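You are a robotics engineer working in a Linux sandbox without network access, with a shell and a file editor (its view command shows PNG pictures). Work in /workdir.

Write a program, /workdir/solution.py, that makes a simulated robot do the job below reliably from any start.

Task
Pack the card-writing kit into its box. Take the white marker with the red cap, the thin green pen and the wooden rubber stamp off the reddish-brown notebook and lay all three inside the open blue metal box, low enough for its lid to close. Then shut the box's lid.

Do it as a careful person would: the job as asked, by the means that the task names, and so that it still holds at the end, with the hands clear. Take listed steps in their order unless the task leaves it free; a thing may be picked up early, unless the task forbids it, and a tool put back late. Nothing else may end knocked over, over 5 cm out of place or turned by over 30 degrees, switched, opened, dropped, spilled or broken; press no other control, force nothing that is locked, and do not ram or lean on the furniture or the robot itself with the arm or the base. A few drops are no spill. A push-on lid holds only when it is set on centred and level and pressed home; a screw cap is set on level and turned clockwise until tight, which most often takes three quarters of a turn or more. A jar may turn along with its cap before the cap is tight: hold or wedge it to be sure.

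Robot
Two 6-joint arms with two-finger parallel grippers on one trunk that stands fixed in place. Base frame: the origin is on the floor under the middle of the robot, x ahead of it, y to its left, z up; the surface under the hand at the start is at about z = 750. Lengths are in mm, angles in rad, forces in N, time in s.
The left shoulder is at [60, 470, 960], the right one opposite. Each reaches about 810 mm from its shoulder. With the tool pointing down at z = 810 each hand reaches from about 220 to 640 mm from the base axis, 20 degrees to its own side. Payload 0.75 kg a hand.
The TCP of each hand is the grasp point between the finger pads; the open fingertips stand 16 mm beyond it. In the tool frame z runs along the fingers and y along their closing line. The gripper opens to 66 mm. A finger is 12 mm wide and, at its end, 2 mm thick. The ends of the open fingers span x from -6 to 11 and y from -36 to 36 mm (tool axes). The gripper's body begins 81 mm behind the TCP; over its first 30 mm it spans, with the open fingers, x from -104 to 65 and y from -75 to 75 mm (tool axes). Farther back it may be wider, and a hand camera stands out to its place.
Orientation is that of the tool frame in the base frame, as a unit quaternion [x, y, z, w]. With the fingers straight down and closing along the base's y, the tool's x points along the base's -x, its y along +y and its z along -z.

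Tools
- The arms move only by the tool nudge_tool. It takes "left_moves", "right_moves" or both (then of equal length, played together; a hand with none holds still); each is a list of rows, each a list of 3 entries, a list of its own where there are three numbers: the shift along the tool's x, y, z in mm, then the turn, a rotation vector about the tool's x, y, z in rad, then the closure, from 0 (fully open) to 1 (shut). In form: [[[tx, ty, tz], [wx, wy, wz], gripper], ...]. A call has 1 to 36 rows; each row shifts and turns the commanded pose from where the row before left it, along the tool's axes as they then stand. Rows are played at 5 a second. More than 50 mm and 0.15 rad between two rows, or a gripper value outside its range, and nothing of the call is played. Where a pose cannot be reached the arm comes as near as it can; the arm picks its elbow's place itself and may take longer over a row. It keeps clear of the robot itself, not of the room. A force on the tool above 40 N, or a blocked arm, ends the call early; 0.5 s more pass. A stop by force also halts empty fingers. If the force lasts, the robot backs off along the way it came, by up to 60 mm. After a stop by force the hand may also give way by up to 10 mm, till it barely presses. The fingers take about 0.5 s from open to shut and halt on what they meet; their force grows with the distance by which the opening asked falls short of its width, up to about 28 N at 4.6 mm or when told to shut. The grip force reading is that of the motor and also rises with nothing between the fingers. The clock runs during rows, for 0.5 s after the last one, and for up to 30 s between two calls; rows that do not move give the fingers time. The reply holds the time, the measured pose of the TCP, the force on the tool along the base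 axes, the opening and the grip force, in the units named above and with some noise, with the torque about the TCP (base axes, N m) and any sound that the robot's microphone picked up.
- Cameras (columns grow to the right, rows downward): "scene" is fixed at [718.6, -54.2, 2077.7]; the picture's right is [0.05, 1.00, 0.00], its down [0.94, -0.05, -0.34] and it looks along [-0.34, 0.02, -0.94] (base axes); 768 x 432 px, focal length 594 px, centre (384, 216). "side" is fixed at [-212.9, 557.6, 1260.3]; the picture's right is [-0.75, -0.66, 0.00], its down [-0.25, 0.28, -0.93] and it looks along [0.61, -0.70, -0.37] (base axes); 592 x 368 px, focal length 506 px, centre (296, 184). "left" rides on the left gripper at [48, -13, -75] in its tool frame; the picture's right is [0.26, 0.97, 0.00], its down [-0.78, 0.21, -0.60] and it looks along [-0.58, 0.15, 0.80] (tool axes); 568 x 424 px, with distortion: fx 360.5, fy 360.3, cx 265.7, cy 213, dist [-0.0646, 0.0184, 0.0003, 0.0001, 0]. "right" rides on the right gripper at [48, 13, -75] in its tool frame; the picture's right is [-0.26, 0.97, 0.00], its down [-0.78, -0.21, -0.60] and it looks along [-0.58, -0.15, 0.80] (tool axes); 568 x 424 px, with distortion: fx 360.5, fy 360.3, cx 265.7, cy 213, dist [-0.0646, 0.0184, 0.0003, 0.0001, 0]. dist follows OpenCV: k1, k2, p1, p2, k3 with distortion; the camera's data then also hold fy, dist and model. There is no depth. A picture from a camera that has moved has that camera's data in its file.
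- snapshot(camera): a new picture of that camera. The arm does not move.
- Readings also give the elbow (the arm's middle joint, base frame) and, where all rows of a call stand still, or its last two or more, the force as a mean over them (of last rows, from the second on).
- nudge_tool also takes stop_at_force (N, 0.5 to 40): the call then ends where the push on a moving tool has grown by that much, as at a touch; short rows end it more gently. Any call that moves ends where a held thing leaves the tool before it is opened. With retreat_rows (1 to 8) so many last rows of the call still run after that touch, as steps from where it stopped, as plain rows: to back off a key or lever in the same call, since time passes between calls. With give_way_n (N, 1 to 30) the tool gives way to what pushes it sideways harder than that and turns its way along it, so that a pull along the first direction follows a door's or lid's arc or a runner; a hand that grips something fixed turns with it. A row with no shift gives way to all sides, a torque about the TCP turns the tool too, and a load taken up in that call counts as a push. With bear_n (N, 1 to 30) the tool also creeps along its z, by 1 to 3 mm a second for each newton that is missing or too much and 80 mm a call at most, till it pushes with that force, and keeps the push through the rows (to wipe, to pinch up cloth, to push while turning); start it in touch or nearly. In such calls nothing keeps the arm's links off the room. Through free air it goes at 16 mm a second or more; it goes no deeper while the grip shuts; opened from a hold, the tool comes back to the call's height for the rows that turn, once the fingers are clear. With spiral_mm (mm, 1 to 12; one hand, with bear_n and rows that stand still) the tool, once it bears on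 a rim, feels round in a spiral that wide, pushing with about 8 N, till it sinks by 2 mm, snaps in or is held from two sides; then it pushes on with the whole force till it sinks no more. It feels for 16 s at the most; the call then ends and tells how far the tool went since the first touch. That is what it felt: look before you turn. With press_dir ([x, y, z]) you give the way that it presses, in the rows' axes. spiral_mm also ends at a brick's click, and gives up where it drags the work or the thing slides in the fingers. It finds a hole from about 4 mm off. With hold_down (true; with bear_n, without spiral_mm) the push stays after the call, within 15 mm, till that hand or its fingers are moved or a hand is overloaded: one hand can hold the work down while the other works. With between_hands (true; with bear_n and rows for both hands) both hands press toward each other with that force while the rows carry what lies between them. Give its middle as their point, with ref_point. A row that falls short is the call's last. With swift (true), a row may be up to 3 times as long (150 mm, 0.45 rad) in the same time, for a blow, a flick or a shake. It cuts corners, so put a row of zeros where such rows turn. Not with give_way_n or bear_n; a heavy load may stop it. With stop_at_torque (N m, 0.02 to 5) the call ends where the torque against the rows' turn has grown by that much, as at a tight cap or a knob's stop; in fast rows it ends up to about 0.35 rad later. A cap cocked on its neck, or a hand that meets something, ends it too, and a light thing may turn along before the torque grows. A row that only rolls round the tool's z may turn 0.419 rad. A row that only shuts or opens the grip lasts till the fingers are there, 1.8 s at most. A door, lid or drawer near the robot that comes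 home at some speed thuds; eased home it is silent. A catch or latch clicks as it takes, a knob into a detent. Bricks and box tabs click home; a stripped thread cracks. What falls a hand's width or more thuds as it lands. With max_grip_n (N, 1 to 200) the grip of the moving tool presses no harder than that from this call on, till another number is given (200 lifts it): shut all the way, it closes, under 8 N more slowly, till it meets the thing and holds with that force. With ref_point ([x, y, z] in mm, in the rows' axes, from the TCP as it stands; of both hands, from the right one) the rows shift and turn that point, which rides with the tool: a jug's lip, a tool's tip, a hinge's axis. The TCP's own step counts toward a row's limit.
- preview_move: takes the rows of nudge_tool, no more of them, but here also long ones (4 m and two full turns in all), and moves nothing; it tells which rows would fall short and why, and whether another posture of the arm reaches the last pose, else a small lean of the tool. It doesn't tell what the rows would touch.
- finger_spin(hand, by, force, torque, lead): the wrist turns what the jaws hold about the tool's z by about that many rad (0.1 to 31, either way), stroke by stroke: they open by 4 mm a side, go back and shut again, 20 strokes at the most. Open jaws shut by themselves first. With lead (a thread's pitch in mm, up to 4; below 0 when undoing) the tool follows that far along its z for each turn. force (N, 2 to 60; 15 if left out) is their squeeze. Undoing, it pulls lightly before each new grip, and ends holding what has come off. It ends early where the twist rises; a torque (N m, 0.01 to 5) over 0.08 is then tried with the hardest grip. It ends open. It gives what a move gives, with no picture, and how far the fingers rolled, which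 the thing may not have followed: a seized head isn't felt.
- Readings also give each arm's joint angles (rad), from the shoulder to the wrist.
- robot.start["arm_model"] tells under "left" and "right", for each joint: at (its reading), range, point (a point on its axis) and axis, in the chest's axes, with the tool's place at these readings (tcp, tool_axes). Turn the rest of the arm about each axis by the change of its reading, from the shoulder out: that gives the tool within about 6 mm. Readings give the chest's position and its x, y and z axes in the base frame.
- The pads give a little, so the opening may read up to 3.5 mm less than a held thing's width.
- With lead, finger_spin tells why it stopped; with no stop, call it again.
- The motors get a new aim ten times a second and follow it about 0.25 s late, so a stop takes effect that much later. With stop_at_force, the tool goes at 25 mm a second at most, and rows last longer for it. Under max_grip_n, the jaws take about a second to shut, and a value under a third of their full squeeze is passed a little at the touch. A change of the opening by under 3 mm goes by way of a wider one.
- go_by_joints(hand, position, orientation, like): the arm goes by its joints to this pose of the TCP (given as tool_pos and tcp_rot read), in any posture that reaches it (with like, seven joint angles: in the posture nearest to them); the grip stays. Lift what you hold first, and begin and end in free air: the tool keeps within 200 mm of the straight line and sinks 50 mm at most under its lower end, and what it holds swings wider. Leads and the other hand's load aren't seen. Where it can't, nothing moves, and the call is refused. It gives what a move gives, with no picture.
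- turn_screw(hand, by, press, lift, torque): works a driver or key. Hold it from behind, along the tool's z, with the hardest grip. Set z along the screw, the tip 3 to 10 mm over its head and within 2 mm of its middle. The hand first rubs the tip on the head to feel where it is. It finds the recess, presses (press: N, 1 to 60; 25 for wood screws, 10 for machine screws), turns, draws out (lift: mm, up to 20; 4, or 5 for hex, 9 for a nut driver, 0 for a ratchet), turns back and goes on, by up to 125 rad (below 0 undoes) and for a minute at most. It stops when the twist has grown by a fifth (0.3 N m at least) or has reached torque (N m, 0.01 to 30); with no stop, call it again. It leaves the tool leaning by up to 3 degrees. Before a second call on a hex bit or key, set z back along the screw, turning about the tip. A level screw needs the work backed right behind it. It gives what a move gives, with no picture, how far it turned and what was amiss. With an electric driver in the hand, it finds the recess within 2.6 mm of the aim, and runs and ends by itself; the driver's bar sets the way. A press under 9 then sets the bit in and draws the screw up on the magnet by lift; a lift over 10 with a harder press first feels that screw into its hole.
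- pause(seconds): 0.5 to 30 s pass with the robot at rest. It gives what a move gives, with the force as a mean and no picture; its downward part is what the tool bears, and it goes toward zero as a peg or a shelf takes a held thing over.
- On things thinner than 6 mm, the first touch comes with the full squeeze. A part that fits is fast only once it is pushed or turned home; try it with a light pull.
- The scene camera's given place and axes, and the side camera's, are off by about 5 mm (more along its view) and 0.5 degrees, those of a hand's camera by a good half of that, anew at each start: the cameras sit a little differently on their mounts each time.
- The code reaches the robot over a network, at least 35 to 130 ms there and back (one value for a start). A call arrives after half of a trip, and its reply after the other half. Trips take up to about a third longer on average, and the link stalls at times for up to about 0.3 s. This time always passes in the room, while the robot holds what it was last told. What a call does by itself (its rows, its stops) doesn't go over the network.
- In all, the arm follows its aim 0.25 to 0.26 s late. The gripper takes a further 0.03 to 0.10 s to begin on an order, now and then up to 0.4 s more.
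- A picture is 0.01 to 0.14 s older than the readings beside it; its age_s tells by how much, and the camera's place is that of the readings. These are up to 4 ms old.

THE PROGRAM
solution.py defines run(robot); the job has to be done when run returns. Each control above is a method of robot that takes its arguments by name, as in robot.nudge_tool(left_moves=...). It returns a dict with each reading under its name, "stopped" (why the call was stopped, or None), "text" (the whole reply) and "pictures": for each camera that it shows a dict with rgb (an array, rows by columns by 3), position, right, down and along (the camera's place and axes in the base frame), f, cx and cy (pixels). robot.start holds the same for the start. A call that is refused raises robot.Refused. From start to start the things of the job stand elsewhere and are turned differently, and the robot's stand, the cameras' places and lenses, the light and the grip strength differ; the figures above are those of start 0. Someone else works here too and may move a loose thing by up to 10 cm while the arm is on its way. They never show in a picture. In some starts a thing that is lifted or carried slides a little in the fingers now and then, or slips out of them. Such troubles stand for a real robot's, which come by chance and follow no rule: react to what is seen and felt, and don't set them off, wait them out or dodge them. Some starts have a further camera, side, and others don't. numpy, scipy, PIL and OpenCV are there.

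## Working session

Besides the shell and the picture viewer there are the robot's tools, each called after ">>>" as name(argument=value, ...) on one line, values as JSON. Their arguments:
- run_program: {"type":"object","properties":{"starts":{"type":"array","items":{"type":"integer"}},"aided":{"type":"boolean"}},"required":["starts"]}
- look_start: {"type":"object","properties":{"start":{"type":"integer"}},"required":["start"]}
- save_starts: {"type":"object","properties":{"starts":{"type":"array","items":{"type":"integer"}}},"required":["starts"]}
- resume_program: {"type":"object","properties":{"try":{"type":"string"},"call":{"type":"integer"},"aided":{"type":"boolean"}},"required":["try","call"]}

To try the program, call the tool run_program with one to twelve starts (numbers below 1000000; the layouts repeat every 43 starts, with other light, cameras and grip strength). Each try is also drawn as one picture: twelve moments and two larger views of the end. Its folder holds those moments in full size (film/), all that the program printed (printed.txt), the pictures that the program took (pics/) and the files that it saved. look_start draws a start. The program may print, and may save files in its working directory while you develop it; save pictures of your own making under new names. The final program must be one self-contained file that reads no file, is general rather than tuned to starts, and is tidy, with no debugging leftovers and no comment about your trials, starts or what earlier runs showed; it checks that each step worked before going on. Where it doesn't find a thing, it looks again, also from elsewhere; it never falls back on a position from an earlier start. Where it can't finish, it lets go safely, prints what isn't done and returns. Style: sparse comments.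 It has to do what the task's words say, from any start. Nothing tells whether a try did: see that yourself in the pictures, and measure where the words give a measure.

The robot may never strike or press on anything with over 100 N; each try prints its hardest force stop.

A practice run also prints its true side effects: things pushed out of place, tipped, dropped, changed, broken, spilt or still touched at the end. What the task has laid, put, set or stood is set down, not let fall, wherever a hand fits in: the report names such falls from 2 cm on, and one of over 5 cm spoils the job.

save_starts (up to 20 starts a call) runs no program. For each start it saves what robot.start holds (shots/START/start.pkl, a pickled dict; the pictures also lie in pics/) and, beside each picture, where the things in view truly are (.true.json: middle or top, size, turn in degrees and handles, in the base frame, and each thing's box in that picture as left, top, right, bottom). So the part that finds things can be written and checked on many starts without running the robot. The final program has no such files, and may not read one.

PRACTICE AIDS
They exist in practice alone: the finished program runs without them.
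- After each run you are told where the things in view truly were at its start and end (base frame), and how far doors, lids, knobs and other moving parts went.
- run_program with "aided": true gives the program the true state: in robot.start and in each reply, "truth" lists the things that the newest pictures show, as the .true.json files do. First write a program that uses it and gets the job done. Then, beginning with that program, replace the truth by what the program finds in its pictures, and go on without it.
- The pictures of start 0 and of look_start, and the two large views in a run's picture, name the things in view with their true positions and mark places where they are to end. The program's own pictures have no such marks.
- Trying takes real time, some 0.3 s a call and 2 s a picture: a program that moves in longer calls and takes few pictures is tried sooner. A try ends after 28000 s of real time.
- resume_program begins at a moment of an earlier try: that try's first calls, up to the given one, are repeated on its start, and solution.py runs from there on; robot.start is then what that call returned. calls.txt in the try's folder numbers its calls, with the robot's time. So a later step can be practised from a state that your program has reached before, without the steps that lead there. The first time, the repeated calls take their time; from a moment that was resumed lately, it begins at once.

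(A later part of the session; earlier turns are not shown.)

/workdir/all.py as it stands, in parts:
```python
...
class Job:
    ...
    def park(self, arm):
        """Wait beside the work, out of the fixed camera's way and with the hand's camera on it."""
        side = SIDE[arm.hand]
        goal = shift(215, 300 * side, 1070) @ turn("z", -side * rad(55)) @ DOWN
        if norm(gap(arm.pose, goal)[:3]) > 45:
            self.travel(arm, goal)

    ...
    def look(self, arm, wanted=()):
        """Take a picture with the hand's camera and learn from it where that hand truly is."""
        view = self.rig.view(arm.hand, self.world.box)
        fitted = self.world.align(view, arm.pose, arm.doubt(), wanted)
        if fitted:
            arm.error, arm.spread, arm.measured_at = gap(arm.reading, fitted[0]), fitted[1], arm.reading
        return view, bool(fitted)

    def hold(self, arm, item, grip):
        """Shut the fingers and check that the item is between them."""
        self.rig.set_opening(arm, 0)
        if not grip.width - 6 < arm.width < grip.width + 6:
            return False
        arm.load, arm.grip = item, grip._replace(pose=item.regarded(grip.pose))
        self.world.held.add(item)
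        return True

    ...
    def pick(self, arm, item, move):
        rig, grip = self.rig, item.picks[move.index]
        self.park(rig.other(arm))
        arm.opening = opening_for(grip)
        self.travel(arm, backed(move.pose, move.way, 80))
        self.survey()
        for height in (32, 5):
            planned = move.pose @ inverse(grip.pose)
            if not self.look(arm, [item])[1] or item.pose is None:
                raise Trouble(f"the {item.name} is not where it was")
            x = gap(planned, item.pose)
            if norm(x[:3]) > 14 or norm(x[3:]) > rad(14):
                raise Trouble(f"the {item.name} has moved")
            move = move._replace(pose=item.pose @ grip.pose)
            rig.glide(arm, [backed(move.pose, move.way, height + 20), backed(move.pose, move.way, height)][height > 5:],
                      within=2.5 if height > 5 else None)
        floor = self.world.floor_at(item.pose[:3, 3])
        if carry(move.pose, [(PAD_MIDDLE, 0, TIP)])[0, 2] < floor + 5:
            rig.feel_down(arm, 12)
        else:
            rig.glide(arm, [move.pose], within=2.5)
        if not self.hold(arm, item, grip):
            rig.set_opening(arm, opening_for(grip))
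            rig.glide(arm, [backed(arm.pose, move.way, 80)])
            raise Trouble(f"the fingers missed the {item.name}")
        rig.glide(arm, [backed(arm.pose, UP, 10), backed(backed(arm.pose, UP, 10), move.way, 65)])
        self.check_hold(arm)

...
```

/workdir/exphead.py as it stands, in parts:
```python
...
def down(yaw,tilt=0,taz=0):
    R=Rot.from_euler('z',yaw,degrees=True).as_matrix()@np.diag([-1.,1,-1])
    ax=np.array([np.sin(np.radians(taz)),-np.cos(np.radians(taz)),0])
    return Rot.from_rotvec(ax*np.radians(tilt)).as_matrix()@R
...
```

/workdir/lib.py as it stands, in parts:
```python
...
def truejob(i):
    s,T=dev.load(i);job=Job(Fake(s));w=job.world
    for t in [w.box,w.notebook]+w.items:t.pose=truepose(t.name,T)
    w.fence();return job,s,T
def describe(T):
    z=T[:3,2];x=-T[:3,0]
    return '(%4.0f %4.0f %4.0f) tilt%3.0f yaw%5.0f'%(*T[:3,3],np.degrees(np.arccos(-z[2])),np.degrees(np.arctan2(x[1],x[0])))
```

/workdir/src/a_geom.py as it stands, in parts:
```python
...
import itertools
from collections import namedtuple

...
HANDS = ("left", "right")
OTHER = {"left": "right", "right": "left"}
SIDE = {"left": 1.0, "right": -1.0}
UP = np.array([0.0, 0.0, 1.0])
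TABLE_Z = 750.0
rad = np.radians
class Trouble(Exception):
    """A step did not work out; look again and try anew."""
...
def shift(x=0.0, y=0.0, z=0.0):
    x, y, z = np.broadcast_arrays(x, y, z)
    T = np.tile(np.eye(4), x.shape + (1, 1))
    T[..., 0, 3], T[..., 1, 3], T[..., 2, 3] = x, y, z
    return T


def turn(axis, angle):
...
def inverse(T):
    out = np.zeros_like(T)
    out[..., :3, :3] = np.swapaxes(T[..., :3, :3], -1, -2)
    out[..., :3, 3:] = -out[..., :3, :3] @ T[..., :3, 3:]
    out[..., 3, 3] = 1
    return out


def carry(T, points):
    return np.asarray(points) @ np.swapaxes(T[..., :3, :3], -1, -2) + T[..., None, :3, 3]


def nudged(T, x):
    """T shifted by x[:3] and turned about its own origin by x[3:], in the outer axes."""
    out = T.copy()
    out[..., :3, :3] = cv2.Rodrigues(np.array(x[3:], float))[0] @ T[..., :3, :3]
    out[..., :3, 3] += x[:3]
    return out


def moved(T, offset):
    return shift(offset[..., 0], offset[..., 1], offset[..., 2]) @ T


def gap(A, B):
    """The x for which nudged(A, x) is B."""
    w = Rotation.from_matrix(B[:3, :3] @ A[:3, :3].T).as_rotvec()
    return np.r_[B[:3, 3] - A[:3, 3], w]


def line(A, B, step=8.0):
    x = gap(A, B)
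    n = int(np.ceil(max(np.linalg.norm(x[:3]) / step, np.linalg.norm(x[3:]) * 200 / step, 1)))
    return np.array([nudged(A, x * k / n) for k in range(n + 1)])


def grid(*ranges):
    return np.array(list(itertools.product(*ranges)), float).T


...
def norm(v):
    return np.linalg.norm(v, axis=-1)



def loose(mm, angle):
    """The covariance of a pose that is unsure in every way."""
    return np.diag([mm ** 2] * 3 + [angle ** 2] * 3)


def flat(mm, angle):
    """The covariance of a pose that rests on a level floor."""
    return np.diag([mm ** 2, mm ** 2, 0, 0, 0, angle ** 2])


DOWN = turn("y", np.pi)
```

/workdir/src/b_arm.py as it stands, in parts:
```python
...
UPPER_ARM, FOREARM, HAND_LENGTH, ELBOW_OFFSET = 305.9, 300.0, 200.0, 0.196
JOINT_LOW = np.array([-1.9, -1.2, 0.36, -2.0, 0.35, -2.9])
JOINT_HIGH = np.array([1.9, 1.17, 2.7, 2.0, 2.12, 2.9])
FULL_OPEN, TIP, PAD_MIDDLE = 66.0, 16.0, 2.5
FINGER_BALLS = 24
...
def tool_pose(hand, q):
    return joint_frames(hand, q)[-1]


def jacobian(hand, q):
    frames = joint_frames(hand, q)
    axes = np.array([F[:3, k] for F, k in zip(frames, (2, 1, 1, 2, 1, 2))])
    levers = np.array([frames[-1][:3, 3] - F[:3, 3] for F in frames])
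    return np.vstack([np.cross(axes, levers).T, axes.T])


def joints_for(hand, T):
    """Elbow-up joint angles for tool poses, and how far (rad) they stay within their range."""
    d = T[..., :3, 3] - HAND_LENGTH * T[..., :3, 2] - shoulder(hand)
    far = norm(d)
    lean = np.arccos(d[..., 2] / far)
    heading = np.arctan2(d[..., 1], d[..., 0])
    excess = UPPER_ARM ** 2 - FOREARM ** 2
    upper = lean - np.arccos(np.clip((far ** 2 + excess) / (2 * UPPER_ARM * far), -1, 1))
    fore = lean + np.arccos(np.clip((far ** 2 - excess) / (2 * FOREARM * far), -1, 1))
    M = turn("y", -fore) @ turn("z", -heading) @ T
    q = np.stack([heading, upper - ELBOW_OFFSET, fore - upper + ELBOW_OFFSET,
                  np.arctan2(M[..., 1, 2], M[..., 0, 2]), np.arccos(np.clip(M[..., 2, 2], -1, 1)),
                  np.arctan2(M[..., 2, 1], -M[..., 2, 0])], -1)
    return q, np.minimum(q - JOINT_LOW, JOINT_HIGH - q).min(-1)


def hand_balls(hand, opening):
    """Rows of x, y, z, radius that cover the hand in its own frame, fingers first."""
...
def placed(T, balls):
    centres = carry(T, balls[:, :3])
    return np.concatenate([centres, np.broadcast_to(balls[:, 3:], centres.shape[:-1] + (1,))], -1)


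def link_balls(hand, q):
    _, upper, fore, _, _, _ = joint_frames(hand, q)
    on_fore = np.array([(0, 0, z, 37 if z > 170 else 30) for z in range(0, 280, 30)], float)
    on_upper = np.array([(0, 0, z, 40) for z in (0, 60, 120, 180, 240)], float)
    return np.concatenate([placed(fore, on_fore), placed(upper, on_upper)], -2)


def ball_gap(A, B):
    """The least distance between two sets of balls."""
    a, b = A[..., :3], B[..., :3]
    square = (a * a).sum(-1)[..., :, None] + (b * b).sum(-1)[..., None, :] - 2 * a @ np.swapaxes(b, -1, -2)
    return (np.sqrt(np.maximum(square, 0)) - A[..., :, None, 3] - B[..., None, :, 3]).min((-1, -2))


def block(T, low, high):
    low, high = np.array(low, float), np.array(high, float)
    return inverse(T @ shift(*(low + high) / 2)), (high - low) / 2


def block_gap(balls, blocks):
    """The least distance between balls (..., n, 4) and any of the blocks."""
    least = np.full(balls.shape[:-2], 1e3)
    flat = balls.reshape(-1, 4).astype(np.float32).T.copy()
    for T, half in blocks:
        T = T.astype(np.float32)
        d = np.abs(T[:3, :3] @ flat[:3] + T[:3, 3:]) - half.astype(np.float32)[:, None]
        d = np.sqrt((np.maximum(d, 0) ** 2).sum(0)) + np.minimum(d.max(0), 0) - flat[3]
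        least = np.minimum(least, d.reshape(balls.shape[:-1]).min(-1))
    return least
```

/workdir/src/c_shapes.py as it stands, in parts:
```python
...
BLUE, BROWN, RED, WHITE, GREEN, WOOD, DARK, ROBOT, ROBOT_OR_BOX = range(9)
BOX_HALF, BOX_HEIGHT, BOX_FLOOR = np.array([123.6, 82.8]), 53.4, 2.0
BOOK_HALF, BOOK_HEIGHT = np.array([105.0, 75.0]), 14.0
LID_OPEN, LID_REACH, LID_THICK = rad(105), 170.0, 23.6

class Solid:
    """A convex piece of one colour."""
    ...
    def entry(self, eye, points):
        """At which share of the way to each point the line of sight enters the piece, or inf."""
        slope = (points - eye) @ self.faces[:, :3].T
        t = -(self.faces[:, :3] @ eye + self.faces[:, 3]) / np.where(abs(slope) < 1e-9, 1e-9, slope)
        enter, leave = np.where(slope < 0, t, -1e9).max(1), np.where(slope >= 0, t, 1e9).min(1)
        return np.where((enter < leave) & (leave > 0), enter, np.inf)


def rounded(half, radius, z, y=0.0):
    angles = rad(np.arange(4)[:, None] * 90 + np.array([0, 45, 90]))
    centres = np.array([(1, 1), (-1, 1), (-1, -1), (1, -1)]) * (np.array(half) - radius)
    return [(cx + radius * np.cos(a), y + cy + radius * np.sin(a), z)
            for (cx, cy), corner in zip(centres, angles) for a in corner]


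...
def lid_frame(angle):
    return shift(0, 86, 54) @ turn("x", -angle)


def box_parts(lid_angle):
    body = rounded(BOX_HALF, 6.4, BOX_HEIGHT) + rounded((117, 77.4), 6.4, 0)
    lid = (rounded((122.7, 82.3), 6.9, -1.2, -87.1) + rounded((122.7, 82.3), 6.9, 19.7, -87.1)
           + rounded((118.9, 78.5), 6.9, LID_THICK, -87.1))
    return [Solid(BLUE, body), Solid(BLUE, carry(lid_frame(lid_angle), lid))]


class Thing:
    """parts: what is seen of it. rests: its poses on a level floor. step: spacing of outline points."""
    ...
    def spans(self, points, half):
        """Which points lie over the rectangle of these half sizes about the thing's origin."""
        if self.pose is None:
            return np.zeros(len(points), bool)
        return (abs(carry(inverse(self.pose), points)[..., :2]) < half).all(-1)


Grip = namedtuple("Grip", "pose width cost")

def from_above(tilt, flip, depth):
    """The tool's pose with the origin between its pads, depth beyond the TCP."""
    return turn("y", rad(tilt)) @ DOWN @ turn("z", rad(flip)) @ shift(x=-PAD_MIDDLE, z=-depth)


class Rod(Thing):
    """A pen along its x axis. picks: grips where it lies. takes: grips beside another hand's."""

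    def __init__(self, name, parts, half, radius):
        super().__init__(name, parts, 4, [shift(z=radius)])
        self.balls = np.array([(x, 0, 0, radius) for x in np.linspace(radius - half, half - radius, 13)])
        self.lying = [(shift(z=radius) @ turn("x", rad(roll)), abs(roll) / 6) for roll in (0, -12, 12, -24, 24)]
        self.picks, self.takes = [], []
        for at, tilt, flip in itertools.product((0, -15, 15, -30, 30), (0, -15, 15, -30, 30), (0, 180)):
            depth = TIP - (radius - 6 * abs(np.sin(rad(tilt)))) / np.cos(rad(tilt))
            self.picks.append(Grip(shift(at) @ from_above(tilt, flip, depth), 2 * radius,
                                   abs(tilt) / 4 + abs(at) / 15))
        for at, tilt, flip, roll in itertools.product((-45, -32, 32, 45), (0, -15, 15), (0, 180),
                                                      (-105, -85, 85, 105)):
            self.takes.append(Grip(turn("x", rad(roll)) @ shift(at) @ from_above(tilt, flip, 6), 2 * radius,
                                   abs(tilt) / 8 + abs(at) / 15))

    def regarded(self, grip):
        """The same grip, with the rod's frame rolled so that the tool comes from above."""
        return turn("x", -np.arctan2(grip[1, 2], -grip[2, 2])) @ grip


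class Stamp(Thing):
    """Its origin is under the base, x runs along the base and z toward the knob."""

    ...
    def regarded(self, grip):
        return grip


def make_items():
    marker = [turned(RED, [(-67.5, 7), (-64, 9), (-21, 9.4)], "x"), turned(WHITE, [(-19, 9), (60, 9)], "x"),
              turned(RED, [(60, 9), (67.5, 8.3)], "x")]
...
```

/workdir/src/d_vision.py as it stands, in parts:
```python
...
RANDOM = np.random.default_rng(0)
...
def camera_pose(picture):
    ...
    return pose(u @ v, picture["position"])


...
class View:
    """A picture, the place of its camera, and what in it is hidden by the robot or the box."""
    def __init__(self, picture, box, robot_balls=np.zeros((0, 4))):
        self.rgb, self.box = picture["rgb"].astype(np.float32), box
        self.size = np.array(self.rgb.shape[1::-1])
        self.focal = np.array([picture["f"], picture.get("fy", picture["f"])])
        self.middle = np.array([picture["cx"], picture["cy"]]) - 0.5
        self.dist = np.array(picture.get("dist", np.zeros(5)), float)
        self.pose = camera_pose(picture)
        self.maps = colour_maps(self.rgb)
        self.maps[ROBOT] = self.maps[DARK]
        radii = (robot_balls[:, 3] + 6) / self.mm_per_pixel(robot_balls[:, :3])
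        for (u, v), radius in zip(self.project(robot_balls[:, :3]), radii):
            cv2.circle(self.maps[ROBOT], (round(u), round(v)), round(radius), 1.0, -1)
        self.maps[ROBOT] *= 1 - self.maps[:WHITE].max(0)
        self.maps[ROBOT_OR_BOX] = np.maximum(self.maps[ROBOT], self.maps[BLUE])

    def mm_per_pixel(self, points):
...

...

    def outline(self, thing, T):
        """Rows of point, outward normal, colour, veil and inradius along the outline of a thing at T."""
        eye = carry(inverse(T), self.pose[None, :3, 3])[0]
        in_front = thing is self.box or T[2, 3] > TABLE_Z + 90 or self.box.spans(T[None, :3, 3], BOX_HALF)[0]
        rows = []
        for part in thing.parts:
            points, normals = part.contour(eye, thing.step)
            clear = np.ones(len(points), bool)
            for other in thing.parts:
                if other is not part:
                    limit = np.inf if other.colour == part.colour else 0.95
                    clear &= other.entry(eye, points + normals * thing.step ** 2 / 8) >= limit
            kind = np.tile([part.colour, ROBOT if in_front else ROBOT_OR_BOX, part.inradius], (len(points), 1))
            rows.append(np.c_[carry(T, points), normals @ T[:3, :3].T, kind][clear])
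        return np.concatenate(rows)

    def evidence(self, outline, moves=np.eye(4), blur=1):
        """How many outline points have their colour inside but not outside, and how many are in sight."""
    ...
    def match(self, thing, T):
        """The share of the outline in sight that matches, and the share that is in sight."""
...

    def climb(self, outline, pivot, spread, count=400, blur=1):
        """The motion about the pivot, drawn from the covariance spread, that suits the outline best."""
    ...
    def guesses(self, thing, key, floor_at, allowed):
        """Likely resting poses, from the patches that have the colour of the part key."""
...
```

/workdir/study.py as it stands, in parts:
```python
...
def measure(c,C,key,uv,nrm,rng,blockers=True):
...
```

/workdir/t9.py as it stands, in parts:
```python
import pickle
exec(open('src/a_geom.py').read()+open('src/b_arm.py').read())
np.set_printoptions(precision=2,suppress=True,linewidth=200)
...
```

```bash
cd /workdir; grep -vE "look|survey" runs/008_start1/log.txt | sed -n '8,24p;38,56p' | cut -c1-170; grep survey runs/008_start1/log.txt | cut -c1-260
```

```text
 27.3 c10    follow l (407 187 807) tilt1 yaw-90 miss [-2.1  3.  -5.   0.6  0.8 -0.1] dq [0.1 0.5 0.1 0.  0.3 0.3] w 45.9 F [10.6, -8.2, -3.4]
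 28.9 c11    follow l (409 183 811) tilt0 yaw-90 miss [ 0.8 -1.1 -1.2 -0.2 -0.2 -0.2] dq [-0.   0.2 -0.1 -0.1 -0.4  0.2] w 45.9 F [2.4, -1.1, -7.5]
 28.9 c12       marker (409 185 773) tilt0 yaw-89
 31.8 c13    follow l (409 181 787) tilt1 yaw-89 miss [-0.2 -1.5  2.5 -0.4 -0.3  0.2] dq [-0.1 -0.4  0.2 -0.2 -0.3 -0.2] w 45.9 F [3.7, -4.2, 5.4]
 32.9 c14    step [-0. -0. -3.] [408.8 181.1 784.6] F [3.9, -3.3, 7.6]
 33.9 c15    step [-0. -0. -3.] [409.  181.1 784.5] F [-7.8, 7.3, 9.5]
 34.9 c16    step [-0. -0. -3.] [409.3 181.  784.2] F [-5.4, 4.9, 17.6]
 35.9 c17    step [0.  0.  6.6] [409.1 181.  784.4] F [-6.0, 5.7, 8.2]
 37.3 c18    opening l 0 15.6 33.1
 39.8 c19    follow l (409 180 854) tilt0 yaw-90 miss [-0.2 -0.9 -4.9  0.4  0.6 -0. ] dq [-0.1  0.9 -0.5 -0.   0.3 -0.1] w 15.6 F [0.0, -0.1, -8.9]
 39.8 c19 PASS_OVER left
 56.1 c21    follow l (344 53 892) tilt56 yaw180 miss [ 1.3 -2.2  7.9 -0.6 -0.9 -0.2] dq [-0.1 -0.7 -0.3  0.2  0.   0. ] w 15.6 F [-9.3, 10.3, 4.6]
 59.9 c22    follow r (396 -10 939) tilt49 yaw-1 miss [ 2.9 -0.2  1.   0.1  0.5 -0.4] dq [-0.3  0.3 -0.6 -0.1  0.4  0.7] w 65.9 F [-10.7, -9.1, 1.6]
 59.9 c23 load True marker moved [  5.4  -5.8 -14.6   6.2  -1.2  -5.7] 0.60/0.41
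 62.5 c24    follow r (395 4 894) tilt55 yaw-7 miss [ 0.3 -1.  -3.2 -0.3  0.1 -0.3] dq [ 0.   0.2  0.2 -0.  -0.3  0.1] w 46.0 F [3.0, 1.5, 4.5]
 64.4 c25    follow r (397 8 901) tilt56 yaw-6 miss [ 2.1  3.3  3.8  0.4 -0.3  0. ] dq [ 0.1  0.2 -0.9 -0.2  0.1  0.4] w 46.0 F [-4.9, -4.7, -3.2]
 65.8 c26    follow r (396 4 895) tilt56 yaw-6 miss [ 1.2 -0.6 -1.5  0.4 -0.4 -0. ] dq [-0.2  0.2  0.3  1.7 -0.1 -2.1] w 46.0 F [8.9, 9.5, -4.6]
110.6 c43    step [-0. -0. -3.] [390.6 -30.9 769.8] F [2.2, 2.5, 5.8]
111.6 c44    step [-0. -0. -3.] [390.6 -31.1 766.9] F [2.5, 2.8, 5.1]
112.6 c45    step [-0. -0. -3.] [390.3 -31.  765.6] F [-8.9, -9.5, 9.7]
113.7 c46    step [-0. -0. -3.] [391.1 -30.4 766. ] F [-2.6, -2.2, 11.9]
114.7 c47    step [0.  0.  6.1] [391.1 -30.4 765.9] F [10.8, 13.1, 7.0]
116.9 c48    opening r 28.4 28.6 0.1
120.2 c49    follow r (390 -33 894) tilt11 yaw-180 miss [ -0.7  -1.9 -13.3  -0.9   0.7  -0.3] dq [-0.   1.   0.8 -0.  -0.6  0.2] w 28.6 F [-0.8, 0.1, -8.8]
125.2 c50    follow r (211 -304 1074) tilt1 yaw55 miss [-4.1 -4.2  4.   0.7 -0.4 -0.4] dq [-0.1 -1.6  0.5  0.2  0.3  0.3] w 28.6 F [9.2, 8.7, 5.1]
125.2 c53 PLAN pen left pick 15 (335 218 780) tilt0 yaw89 
125.2 c53 PICK left
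139.5 c54    follow l (334 222 854) tilt1 yaw90 miss [-1.   3.9 -6.   0.8  0.7  0.2] dq [0.3 0.7 0.3 0.1 0.1 0.1] w 38.7 F [-1.2, 0.8, 4.8]
139.5 c56       pen (335 184 769) tilt0 yaw-91
143.0 c57    follow l (332 218 809) tilt1 yaw90 miss [-2.8  1.3 -3.3  0.6  0.7  0.2] dq [-0.1  0.4  0.1  0.1  0.3 -0.4] w 38.7 F [2.6, -1.1, 5.1]
144.6 c58    follow l (334 217 808) tilt0 yaw90 miss [-1.   1.1 -3.8  0.   0.3  0.4] dq [ 0.1  0.4  0.3 -0.2 -0.5 -0.1] w 38.7 F [-2.3, 0.8, -5.4]
146.0 c59    follow l (336 216 811) tilt0 yaw89 miss [ 0.4 -0.1 -1.2  0.   0.1 -0.5] dq [ 0.1  0.3 -0.1 -0.1 -0.   0.6] w 38.7 F [-2.5, 2.5, -10.1]
146.0 c60       pen (336 184 769) tilt0 yaw-90
148.8 c61    follow l (336 217 787) tilt1 yaw90 miss [ 0.4 -0.2  1.9 -0.1 -0.5  0.1] dq [-0.1 -0.4  0.2  0.4 -0.3 -0.4] w 38.7 F [3.6, -3.1, 6.1]
149.8 c62    step [-0. -0. -3.] [336.4 216.4 783.8] F [3.4, -3.6, 6.6]
150.8 c63    step [-0. -0. -3.] [336.3 216.7 780.7] F [2.8, -2.9, 6.3]
  6.2 c3 survey b (438 -65 750) tilt0 yaw1 0.95/1.00 | n (339 185 750) tilt0 yaw180 0.97/1.00 | m (407 187 773) tilt0 yaw-90 0.90/1.00 | p (348 186 769) tilt0 yaw-90 0.92/1.00 | s (275 186 764) tilt0 yaw-87 0.99/1.00
 22.0 c7 survey b (438 -65 750) tilt0 yaw1 0.96/1.00 | n (338 185 750) tilt0 yaw-180 0.98/0.66 | m (407 187 773) tilt0 yaw-84 0.84/0.30 | p (349 185 769) tilt0 yaw-90 0.58/0.14 | s (276 186 764) tilt0 yaw-87 0.99/1.00
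102.8 c38 survey b (439 -65 750) tilt0 yaw1 0.96/0.85 | n (330 185 750) tilt0 yaw180 0.97/1.00 | p (335 186 769) tilt0 yaw-91 0.91/1.00 | s (267 186 764) tilt0 yaw-88 0.99/1.00
125.2 c51 survey b (438 -65 750) tilt0 yaw1 0.96/1.00 | n (330 185 750) tilt0 yaw180 0.98/1.00 | m (433 -40 761) tilt12 yaw-8 0.95/1.00 | p (336 186 769) tilt0 yaw-91 0.91/1.00 | s (267 186 764) tilt0 yaw-88 0.99/1.00
139.5 c55 survey b (438 -65 750) tilt0 yaw1 0.96/1.00 | n (330 185 750) tilt0 yaw-180 0.98/0.91 | m (433 -40 761) tilt12 yaw-8 0.94/1.00 | p (336 186 769) tilt0 yaw-93 0.87/0.67 | s (266 186 764) tilt0 yaw-86 0.99/1.00
173.2 c71 survey b (438 -65 750) tilt0 yaw1 0.94/0.87 | n (329 185 750) tilt0 yaw180 0.93/0.74 | m (433 -39 761) tilt12 yaw-7 0.98/0.89 | s (266 184 764) tilt0 yaw-89 0.89/0.23
204.9 c89 survey b (437 -61 750) tilt0 yaw0 0.97/1.00 | n (327 185 750) tilt0 yaw180 0.98/1.00 | m (433 -52 761) tilt12 yaw7 0.93/1.00 | p (404 -10 757) tilt0 yaw2 0.85/1.00 | s (264 185 764) tilt0 yaw-87 1.00/1.00
218.3 c93 survey b (437 -61 750) tilt0 yaw0 0.97/1.00 | n (329 185 750) tilt0 yaw-180 0.91/0.87 | m (433 -52 761) tilt12 yaw6 0.93/1.00 | p (404 -10 757) tilt0 yaw2 0.84/1.00 | s (266 185 764) tilt0 yaw-92 0.98/0.76
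278.9 c118 survey b (437 -61 750) tilt0 yaw0 0.97/0.85 | n (327 185 750) tilt0 yaw180 0.98/1.00 | m (435 -51 761) tilt12 yaw7 0.98/0.67 | p (382 -12 757) tilt0 yaw5 0.70/0.22
300.1 c129 survey b (437 -61 750) tilt0 yaw0 0.97/1.00 | n (327 185 750) tilt0 yaw180 0.98/1.00 | m (436 -54 761) tilt12 yaw8 0.65/0.99 | p (404 -10 757) tilt0 yaw2 0.84/1.00 | s (380 -41 768) tilt89 yaw166 0.65/1.00
```

```bash
cd /workdir; cp -r src src_v1; python3 - <<'E'
import re
def sub(f,a,b):
    s=open('src/'+f).read();assert s.count(a)==1,(f,a,s.count(a));open('src/'+f,'w').write(s.replace(a,b))
# geometry
sub('a_geom.py','''    return np.linalg.norm(v, axis=-1)



def loose''','''    return np.linalg.norm(v, axis=-1)


def differs(A, B, mm, angle):
    x = gap(A, B)
    return norm(x[:3]) > mm or norm(x[3:]) > angle


def loose''')
sub('b_arm.py','''    """Elbow-up joint angles for tool poses, and how far (rad) they stay within their range."""''','''    """Elbow-up joint angles for tool poses."""''')
sub('b_arm.py','''    q = np.stack([heading, upper - ELBOW_OFFSET, fore - upper + ELBOW_OFFSET,
                  np.arctan2(M[..., 1, 2], M[..., 0, 2]), np.arccos(np.clip(M[..., 2, 2], -1, 1)),
                  np.arctan2(M[..., 2, 1], -M[..., 2, 0])], -1)
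    return q, np.minimum(q - JOINT_LOW, JOINT_HIGH - q).min(-1)
''','''    return np.stack([heading, upper - ELBOW_OFFSET, fore - upper + ELBOW_OFFSET,
                     np.arctan2(M[..., 1, 2], M[..., 0, 2]), np.arccos(np.clip(M[..., 2, 2], -1, 1)),
                     np.arctan2(M[..., 2, 1], -M[..., 2, 0])], -1)


def leeway(q):
    """How far (rad) the joints stay within their range."""
    return np.minimum(q - JOINT_LOW, JOINT_HIGH - q).min(-1)
''')
sub('b_arm.py','''    flat = balls.reshape(-1, 4).astype(np.float32).T.copy()''','''    rows = balls.reshape(-1, 4).astype(np.float32).T.copy()''')
sub('b_arm.py','T[:3, :3] @ flat[:3]','T[:3, :3] @ rows[:3]')
sub('b_arm.py','0) - flat[3]','0) - rows[3]')
# shapes
sub('c_shapes.py','''LID_OPEN, LID_REACH, LID_THICK = rad(105), 170.0, 23.6''','''LID_OPEN, LID_REACH, LID_THICK = rad(105), 169.4, 23.6''')
sub('c_shapes.py','''Grip = namedtuple''','''def open_fingers():
    levels = ((15, (-1.9, 8.1), (33, 33.5)), (-26, (-10.3, 16.9), (33, 49.7)))
    return Thing("fingers", [Solid(ROBOT, [(x, side * y, z) for z, xs, ys in levels for x in xs for y in ys])
                             for side in (1, -1)], 1.5, [])


Grip = namedtuple''')
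sub('c_shapes.py','''        return turn("x", -np.arctan2(grip[1, 2], -grip[2, 2])) @ grip
''','''        return turn("x", -np.arctan2(grip[1, 2], -grip[2, 2])) @ grip

    def at_rest(self, T):
        return shift(*T[:3, 3]) @ turn("z", np.arctan2(T[1, 0], T[0, 0]))
''')
sub('c_shapes.py','''    def regarded(self, grip):
        return grip
''','''    def regarded(self, grip):
        return grip

    def at_rest(self, T):
        return T
''')
sub('c_shapes.py','''            self.takes.append(Grip(turn("x", rad(roll)) @ shift(at) @ from_above(tilt, flip, 6), 2 * radius,
                                   abs(tilt) / 8 + abs(at) / 15))
''','''            take = turn("x", rad(roll)) @ shift(at) @ from_above(tilt, flip, 6)
            if carry(inverse(take), [parts[0].centre])[0, 0] < 15:
                self.takes.append(Grip(take, 2 * radius, abs(tilt) / 8 + abs(at) / 15))
''')
sub('c_shapes.py','''    """A pen along its x axis. picks: grips where it lies. takes: grips beside another hand's."""''','''    """A pen along its x axis. picks: grips where it lies. takes: grips beside another hand's,
    from which the hand's camera sees the coloured part."""''')
# vision
sub('d_vision.py','''        radii = (robot_balls[:, 3] + 6) / self.mm_per_pixel(robot_balls[:, :3])
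''','''        radii = (robot_balls[:, 3] + 6) / self.mm_per_pixel(robot_balls[:, :3])
''')
sub('d_vision.py','''        in_front = thing is self.box or T[2, 3] > TABLE_Z + 90 or self.box.spans(T[None, :3, 3], BOX_HALF)[0]
''','''        aloft = thing is self.box or T[2, 3] > TABLE_Z + BOX_HEIGHT
        inside = not aloft and self.box.spans(T[None, :3, 3], BOX_HALF)[0]
''')
sub('d_vision.py','''            kind = np.tile([part.colour, ROBOT if in_front else ROBOT_OR_BOX, part.inradius], (len(points), 1))
''','''            if inside:
                clear &= self.sees_into_box(carry(T, points))
            kind = np.tile([part.colour, ROBOT if aloft or inside else ROBOT_OR_BOX, part.inradius], (len(points), 1))
''')
sub('d_vision.py','''    def outline(self, thing, T):''','''    def sees_into_box(self, points):
        eye, to_box = self.pose[:3, 3], inverse(self.box.pose)
        at_rim = eye + (points - eye) * (eye[2] - TABLE_Z - BOX_HEIGHT) / (eye[2] - points[:, 2:])
        past_lid = self.box.parts[1].entry(carry(to_box, [eye])[0], carry(to_box, points)) > 1
        return self.box.spans(at_rim, BOX_HALF) & past_lid

    def outline(self, thing, T):''')
E
cat > src/e_world.py <<'E'

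# ---------------------------------------------------------------- what lies where

class World:
    def __init__(self):
        self.lid_angle = LID_OPEN
        self.box = Thing("box", box_parts(self.lid_angle), 8, [np.eye(4)])
        corners = rounded(BOOK_HALF, 1, 0) + rounded(BOOK_HALF, 1, BOOK_HEIGHT)
        self.notebook = Thing("notebook", [Solid(BROWN, corners)], 8, [np.eye(4)])
        self.items = make_items()
        self.held, self.last_seen = set(), {}
        self.keep_out = []

    def known(self):
        return [t for t in [self.box, self.notebook] + self.items if t.pose is not None and t not in self.held]

    def floor_at(self, point):
        if self.box.spans([point], BOX_HALF)[0]:
            return TABLE_Z + BOX_FLOOR
        return TABLE_Z + BOOK_HEIGHT * self.notebook.spans([point], BOOK_HALF)[0]

    def in_box(self, item, T):
        balls = placed(T, item.balls)
        return self.box.spans(balls[:, :3], BOX_HALF).all() and balls[:, 2:].sum(1).max() < TABLE_Z + BOX_HEIGHT

    def packed(self, thing):
        return thing in self.items and thing in self.known() and self.in_box(thing, thing.pose)

    def blocks(self, lid=True):
        """What the arms keep clear of, but for the floor and the loose items."""
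        (a, b), h, T = BOX_HALF, BOX_HEIGHT, self.box.pose
        blocks = [block(np.eye(4), (-300, -620, 0), (168, 620, 835))] + self.keep_out
        if T is not None:
            blocks += [block(T, (-a, -b, 0), (a, 4 - b, h)), block(T, (-a, b - 4, 0), (a, b + 4, h)),
                       block(T, (-a, -b, 0), (5 - a, b, h)), block(T, (a - 5, -b, 0), (a, b, h))]
            blocks += [block(T @ lid_frame(self.lid_angle), (-a, -176, -1), (a, 0, 27))] * lid
        return blocks

    def fence(self):
        """Other things stand around the work, so the room beyond and beside the notebook is left alone."""
        corners = carry(self.notebook.pose, self.notebook.parts[0].corners)
        low, high = corners.min(0), corners.max(0)
        self.keep_out = [block(np.eye(4), (high[0] + 60, low[1], 0), (1500, 1000, 1100)),
                         block(np.eye(4), (190, high[1] + 150, 0), (1500, 1000, 900))]

    def search_area(self, thing, radius):
        def allowed(points):
            near = norm(points[:, :2] - self.last_seen.get(thing, (400, 0, 0))[:2]) < radius
            return near & (points[:, 0] > 170) & (block_gap(np.c_[points, 0 * near][:, None], self.keep_out) > -20)
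        return allowed

    def locate(self, view, thing, radius):
        """Confirm the thing where it was, or find it anew. False if this view doesn't show it."""
        options, hidden, packed = [], False, self.packed(thing)
        if thing.pose is not None:
            hidden = view.match(thing, thing.pose)[1] < 0.25
            if not hidden:
                options.append(view.settle(thing, thing.pose))
        if not options or view.match(thing, options[0])[0] < 0.72:
            floor_at = self.floor_at if thing in self.items else lambda point: TABLE_Z
            allowed = self.search_area(thing, radius)
            options += [view.settle(thing, T) for key in thing.keys for T in view.guesses(thing, key, floor_at, allowed)]
        best, found = 0, None
        for T in options:
            share, in_sight = view.match(thing, T)
            merit = (share - 0.4) * np.sqrt(in_sight) * (1 if T[2, 2] > 0.9 else 0.8)
            needed = 0.33 if hidden or (packed and not self.in_box(thing, T)) else 0.12
            if merit > max(best, needed) and in_sight > 0.2:
                best, found = merit, T
        if found is not None:
            thing.pose, self.last_seen[thing] = found, found[:3, 3]
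        elif thing in self.items and not hidden and not packed:
            thing.pose = None
        return found is not None

    def gauge_lid(self, view):
        merits = {}
        for angle in (LID_OPEN, rad(95), rad(85), rad(75), 0):
            self.box.parts = box_parts(angle)
            share, in_sight = view.match(self.box, view.settle(self.box, self.box.pose))
            merits[angle] = share + 0.05 * (angle == self.lid_angle)
        angle = max(merits, key=merits.get)
        if merits[angle] > 0.7:
            self.lid_angle = angle
        self.box.parts = box_parts(self.lid_angle)

    def survey(self, view, radius):
        """Update everything from a picture of the fixed camera."""
        riders = {item: inverse(self.box.pose) @ item.pose for item in self.items if self.packed(item)}
        for thing in (self.box, self.notebook):
            if self.locate(view, thing, 450):
                view.fit([thing], [flat(5, rad(3))])
        for item, place in riders.items():
            item.pose = self.box.pose @ place
        if self.notebook.pose is not None and not self.keep_out:
            self.fence()
            self.last_seen.update({item: self.notebook.pose[:3, 3] for item in self.items})
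        for item in self.items:
            if item not in self.held:
                self.locate(view, item, radius)

    def align(self, view, expected, spread, wanted):
        """The true pose and spread of the hand whose camera took this view, or None if too little
        of the known things is in it. The wanted things are looked for anew."""
        start, back = view.pose, None
        outlines = [view.outline(thing, thing.pose) for thing in self.known()]
        if outlines:
            outline = np.concatenate(outlines)
            back = inverse(view.climb(outline, expected[:3, 3], spread + loose(3, rad(0.4)), 800, 2))
            view.pose = back @ start
            hits, seen = view.evidence(outline)
            if hits < 12 or hits < 0.4 * seen:
                view.pose, back = start, None
        for thing in wanted:
            self.locate(view, thing, 250)
        if back is None:
            return None
        things = [thing for thing in self.known() if view.match(thing, thing.pose)[0] > 0.5]
        spreads = [flat(3, rad(3)) if thing in self.items else flat(1.5, rad(0.7)) for thing in things]
        return view.fit(things, spreads, (back @ expected, expected, spread))
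E
cat > src/f_rig.py <<'E'

# ---------------------------------------------------------------- driving the arms

FRICTION = rad([0.22, 0.85, 0.6, 0.25, 0.35, 0.35])
JOINT_DOUBT = rad([1.3, 1.1, 0.8, 2.8, 1.6, 1.6])


class Arm:
    """The joints truly stand off their readings by bias[:6], and bias[6:] nudges the pose that follows
    into the fixed camera's frame; the hand's camera measures both. aim is the commanded posture,
    which has to lead the joints by their friction."""

    def __init__(self, hand, start):
        self.hand, self.opening = hand, FULL_OPEN
        self.load, self.grip = None, None
        self.read(start)
        self.aim = self.q
        # The joints' errors turn the hand more than they shift it.
        doubt, J = np.diag(JOINT_DOUBT ** 2), jacobian(hand, self.q)[:3]
        doubt -= doubt @ J.T @ np.linalg.solve(J @ doubt @ J.T + 36 * np.eye(3), J @ doubt)
        self.bias, self.doubt = np.zeros(12), block_diag(doubt, flat(10, rad(0.5)) + loose(3, rad(0.3)))
        self.mount = inverse(self.reading) @ camera_pose(start["pictures"][hand])
        self.seat_camera(start["pictures"][hand])

    def seat_camera(self, picture):
        """The open fingers in the picture show how the camera truly sits on the hand."""
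        fingers, spread = open_fingers(), loose(3, rad(0.3))
        view = View(picture, fingers)
        view.pose = self.mount
        fingers.pose = view.climb(view.outline(fingers, np.eye(4)), np.zeros(3), spread)
        view.fit([fingers], [spread])
        share, in_sight = view.match(fingers, fingers.pose)
        if share > 0.8 and in_sight > 0.3:
            self.mount = inverse(fingers.pose) @ self.mount

    def read(self, reply):
        self.reading = pose(Rotation.from_quat(reply[self.hand + "_tcp_rot"]).as_matrix(),
                            reply[self.hand + "_tool_pos"])
        self.q = joints_for(self.hand, self.reading)
        self.width = reply[self.hand + "_grip_width"]

    @property
    def pose(self):
        return self.pose_at(self.q)

    @property
    def load_pose(self):
        return self.pose @ inverse(self.grip.pose)

    def pose_at(self, q):
        return nudged(tool_pose(self.hand, q + self.bias[:6]), self.bias[6:])

    def joints(self, T):
        return joints_for(self.hand, nudged(T, -self.bias[6:])) - self.bias[:6]

    def balls(self, q, opening):
        links = link_balls(self.hand, q + self.bias[:6]) + np.r_[self.bias[6:9], 0]
        return np.concatenate([placed(self.pose_at(q), hand_balls(self.hand, opening)), links], -2)

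    def learn(self, measure):
        """A Kalman step; measure turns the expected pose and its spread into better ones, or None."""
        self.doubt[6:, 6:] += loose(1.2, rad(0.2))
        H = np.c_[jacobian(self.hand, self.q + self.bias[:6]), np.eye(6)]
        spread = H @ self.doubt @ H.T
        fitted = measure(self.pose, spread)
        if fitted:
            gain = self.doubt @ H.T @ np.linalg.inv(spread)
            self.bias = self.bias + gain @ gap(self.pose, fitted[0])
            self.doubt = self.doubt - gain @ (spread - fitted[1]) @ gain.T
        return bool(fitted)


class Rig:
    def __init__(self, robot):
        self.robot = robot
        self.arms = {hand: Arm(hand, robot.start) for hand in HANDS}

    def other(self, arm):
        return self.arms[OTHER[arm.hand]]

    def play(self, arm, aims):
        poses = tool_pose(arm.hand, np.vstack([arm.aim, aims]))
        steps = inverse(poses[:-1]) @ poses[1:]
        turns = Rotation.from_matrix(steps[:, :3, :3]).as_rotvec()
        closure = float(np.clip(1 - arm.opening / FULL_OPEN, 0, 1))
        rows = [[step[:3, 3].round(3).tolist(), w.round(6).tolist(), closure] for step, w in zip(steps, turns)]
        for first in range(0, len(rows), 36):
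            try:
                reply = self.robot.nudge_tool(**{arm.hand + "_moves": rows[first:first + 36]})
            except self.robot.Refused as refusal:
                arm.aim = arm.q
                raise Trouble(f"a move was refused: {refusal}") from None
            for each in self.arms.values():
                each.read(reply)
            if reply["stopped"]:
                arm.aim = arm.q
                raise Trouble(f"the {arm.hand} arm stopped: {reply['stopped']}")
        arm.aim = aims[-1]
        if arm.load and arm.width < 3:
            raise Trouble(f"the {arm.load.name} slipped out")

    def follow(self, arm, path, speed):
        """Lead the joints along a fine path through free air, speed mm a row at the most."""
        aims, lead = [arm.aim], np.clip(arm.aim - arm.q, -FRICTION, FRICTION)
        for before, q in zip(np.vstack([arm.q, path]), path):
            lead = np.clip(lead + 8 * (q - before), -FRICTION, FRICTION)
            aims.append(q + lead)
        aims = np.array(aims)
        poses = tool_pose(arm.hand, aims)
        turns = Rotation.from_matrix((inverse(poses[:-1]) @ poses[1:])[:, :3, :3]).magnitude()
        way = np.r_[0, np.maximum(norm(np.diff(poses[:, :3, 3], axis=0)), 300 * turns).cumsum()]
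        rows = int(np.ceil(way[-1] / speed)) + 2
        pace = np.minimum(np.minimum(np.arange(1, rows + 1), np.arange(rows, 0, -1)), 3).cumsum()
        marks = way[-1] * np.r_[pace, pace[-1]] / pace[-1]
        self.play(arm, np.stack([np.interp(marks, way, joint) for joint in aims.T], 1))
        arm.aim = arm.q + np.clip(arm.aim - arm.q, -FRICTION, FRICTION)

    def settle(self, arm, goal, within):
        for _ in range(4):
            if not differs(arm.pose, goal, within, within / 100) or differs(arm.pose, goal, 30, 0.5):
                break
            self.follow(arm, arm.joints(goal[None]), 12)
        if differs(arm.pose, goal, within + 6, 0.15):
            raise Trouble(f"the {arm.hand} hand did not get to its place")

    def glide(self, arm, goals, within=None, speed=14):
        """Take the tool along straight lines through the goals."""
        corners = [arm.pose] + list(goals)
        path = arm.joints(np.concatenate([line(a, b)[1:] for a, b in zip(corners, corners[1:])]))
        if leeway(path).min() < -0.08 or abs(np.diff(np.vstack([arm.q, path]), axis=0)).max() > 0.5:
            raise Trouble(f"the {arm.hand} arm doesn't reach there")
        self.follow(arm, path, speed)
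        if within:
            self.settle(arm, goals[-1], within)

    def raise_aim(self, arm, mm):
        """Returns how far the hand followed."""
        before, aim = arm.reading[2, 3], joints_for(arm.hand, moved(tool_pose(arm.hand, arm.aim), mm * UP))
        self.play(arm, np.array([aim, aim]))
        return arm.reading[2, 3] - before

    def feel_down(self, arm, most):
        """Step down until the hand stalls, then up until it just comes free. False if nothing was met."""
        lag = 0.0
        for _ in range(int(np.ceil(most / 3)) + 2):
            lost = 3 + self.raise_aim(arm, -3)
            lag = lag + lost if lost > 0.9 else 0.0
            if lag > 3.6 and lost > 2:
                risen = self.raise_aim(arm, lag + 3)
                for _ in range(8):
                    if risen > 0.8:
                        break
                    risen += self.raise_aim(arm, 2)
                return True
        return False

    def set_opening(self, arm, opening):
        arm.opening = min(opening, FULL_OPEN)
        self.play(arm, np.array([arm.aim] * 3))

    def view(self, camera, box):
        picture = self.robot.snapshot(camera=camera)["pictures"][camera]
        if camera in HANDS:
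            arm = self.arms[camera]
            view = View(picture, box)
            view.pose = arm.pose @ arm.mount
            return view
        return View(picture, box, np.concatenate([arm.balls(arm.q, arm.width) for arm in self.arms.values()]))
E
cat > src/g_plan.py <<'E'

# ---------------------------------------------------------------- planning

AMPLE, HOPELESS = 26.0, -25.0
PASS_COST = 7.0
Move = namedtuple("Move", "score pose way index")
Pass = namedtuple("Pass", "score giver_pose take")


def backed(T, way, distance):
    return moved(T, np.multiply.outer(distance, way))


def opening_for(grip):
    return min(grip.width + 28, FULL_OPEN)


def astride_lid(x, heading, flip, lag):
    """Tool poses in the lid's frame, with one open finger on either side of its edge."""
    return (shift(x, 18 + 33 * abs(np.sin(lag)) - LID_REACH, LID_THICK / 2) @ turn("x", lag) @ turn("z", heading)
            @ turn("x", rad(-90)) @ turn("z", flip) @ shift(x=-PAD_MIDDLE, z=-TIP))


class Planner:
    """Scores are the room that a move leaves, in mm and up to AMPLE, less what speaks against it.
    After a failure, whim lets other choices come first."""

    def __init__(self, rig, world):
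        self.rig, self.world = rig, world
        self.whim = 0.0

    def varied(self, costs):
        return costs + RANDOM.uniform(0, self.whim, np.shape(costs))

    def room(self, arm, q, opening, item=None, grip=None, low=False, others=None, lid=True):
        """item is being handled, and held if grip is given; low lets the fingers down to the floor."""
        balls = arm.balls(q, opening)
        floor = (balls[..., FINGER_BALLS:, 2] - balls[..., FINGER_BALLS:, 3]).min(-1) - TABLE_Z - 35
        balls[..., :FINGER_BALLS, 3] -= 7
        if grip is not None:
            load = placed(arm.pose_at(q) @ inverse(grip), item.balls - [0, 0, 0, 10])
            balls = np.concatenate([balls, load], -2)
        room = np.minimum(floor, block_gap(balls, self.world.blocks(lid)))
        if not low:
            room = np.minimum(room, (balls[..., 2] - balls[..., 3]).min(-1) - TABLE_Z - BOOK_HEIGHT)
        for thing in self.world.items:
            if thing is not item and thing in self.world.known():
                near = balls[..., :FINGER_BALLS + 18, :] if low else balls
                room = np.minimum(room, ball_gap(near, placed(thing.pose, thing.balls)) + 4)
        return room if others is None else np.minimum(room, ball_gap(balls, others))

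    def comfort(self, arm, poses, *state, **options):
        q = arm.joints(poses)
        margin = leeway(q)
        score = np.full(margin.shape, -200.0)
        fit = margin > 0.02
        if fit.any():
            score[fit] = (np.minimum(self.room(arm, q[fit], *state, **options), AMPLE)
                          - 50 * np.maximum(0.16 - margin[fit], 0))
        return score

    def ranked(self, arm, poses, costs, depths, *state, **options):
        """The best of these tool poses, each with the best way to come at it."""
        there, costs = self.comfort(arm, poses, *state, low=True, **options), self.varied(costs)
        top = np.argsort(costs - there)[:25]
        axial = -poses[top, :3, 2]
        ways = np.stack([axial * 0 + UP, (axial + UP) / norm(axial + UP)[:, None], axial], 1)
        along = moved(poses[top, None, None], ways[:, :, None] * np.array(depths)[:, None])
        on_way = self.comfort(arm, along, *state, low=True, **options).min(2) + 3
        score = np.minimum(on_way, there[top, None])
        best = (score + 0.1 * on_way - [0, 0.5, 1]).argmax(1)
        moves = [Move(score[n, w] - costs[k], poses[k], ways[n, w], k) for n, (k, w) in enumerate(zip(top, best))]
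        return sorted(moves, key=lambda move: -move.score)

    def picks(self, arm, item):
        poses = item.pose @ np.array([grip.pose for grip in item.picks])
        tips = carry(poses, [(PAD_MIDDLE, y, TIP) for y in (-20, 20)])[..., 2].min(1)
        sound = (poses[:, 2, 2] < -0.8) & (tips > self.world.floor_at(item.pose[:3, 3]) - 3)
        costs = np.array([grip.cost for grip in item.picks]) + 500 * ~sound
        return self.ranked(arm, poses, costs, (25, 50, 80), opening_for(item.picks[0]), item)

    def crowding(self, item, balls):
        """The cost of laying the item, as these balls, on or near the others."""
        costs = 0
        for other in self.world.items:
            if other is not item and other in self.world.known():
                apart = ball_gap(balls, placed(other.pose, other.balls))
                costs = costs + np.clip(8 - apart, 0, 12) + 6 * (apart < 0)
        return costs

    def spots_in_box(self, item):
        """Poses in which the item may lie in the box, and their costs. Pens leave the middle free."""
        rod = isinstance(item, Rod)
        if rod:
            x, y, yaw = grid((-32, 0, 32), range(-54, 55, 9), (0, 180, -18, 18, 162, 198))
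        else:
            x, y, yaw = grid(range(-66, 67, 22), range(-33, 34, 11), range(0, 360, 30))
        level = self.world.box.pose @ shift(x, y, BOX_FLOOR) @ turn("z", rad(yaw))
        balls = placed(level @ item.lying[0][0], item.balls)
        inside = abs(carry(inverse(self.world.box.pose), balls[..., :3])[..., :2])
        to_wall = (BOX_HALF - 6 - inside - balls[..., 3:]).min((1, 2))
        costs = (0.6 * np.maximum(16 - to_wall, 0) + rod * 0.18 * np.maximum(45 - inside[..., 1].min(1), 0)
                 + self.crowding(item, balls))
        keep = to_wall > 6
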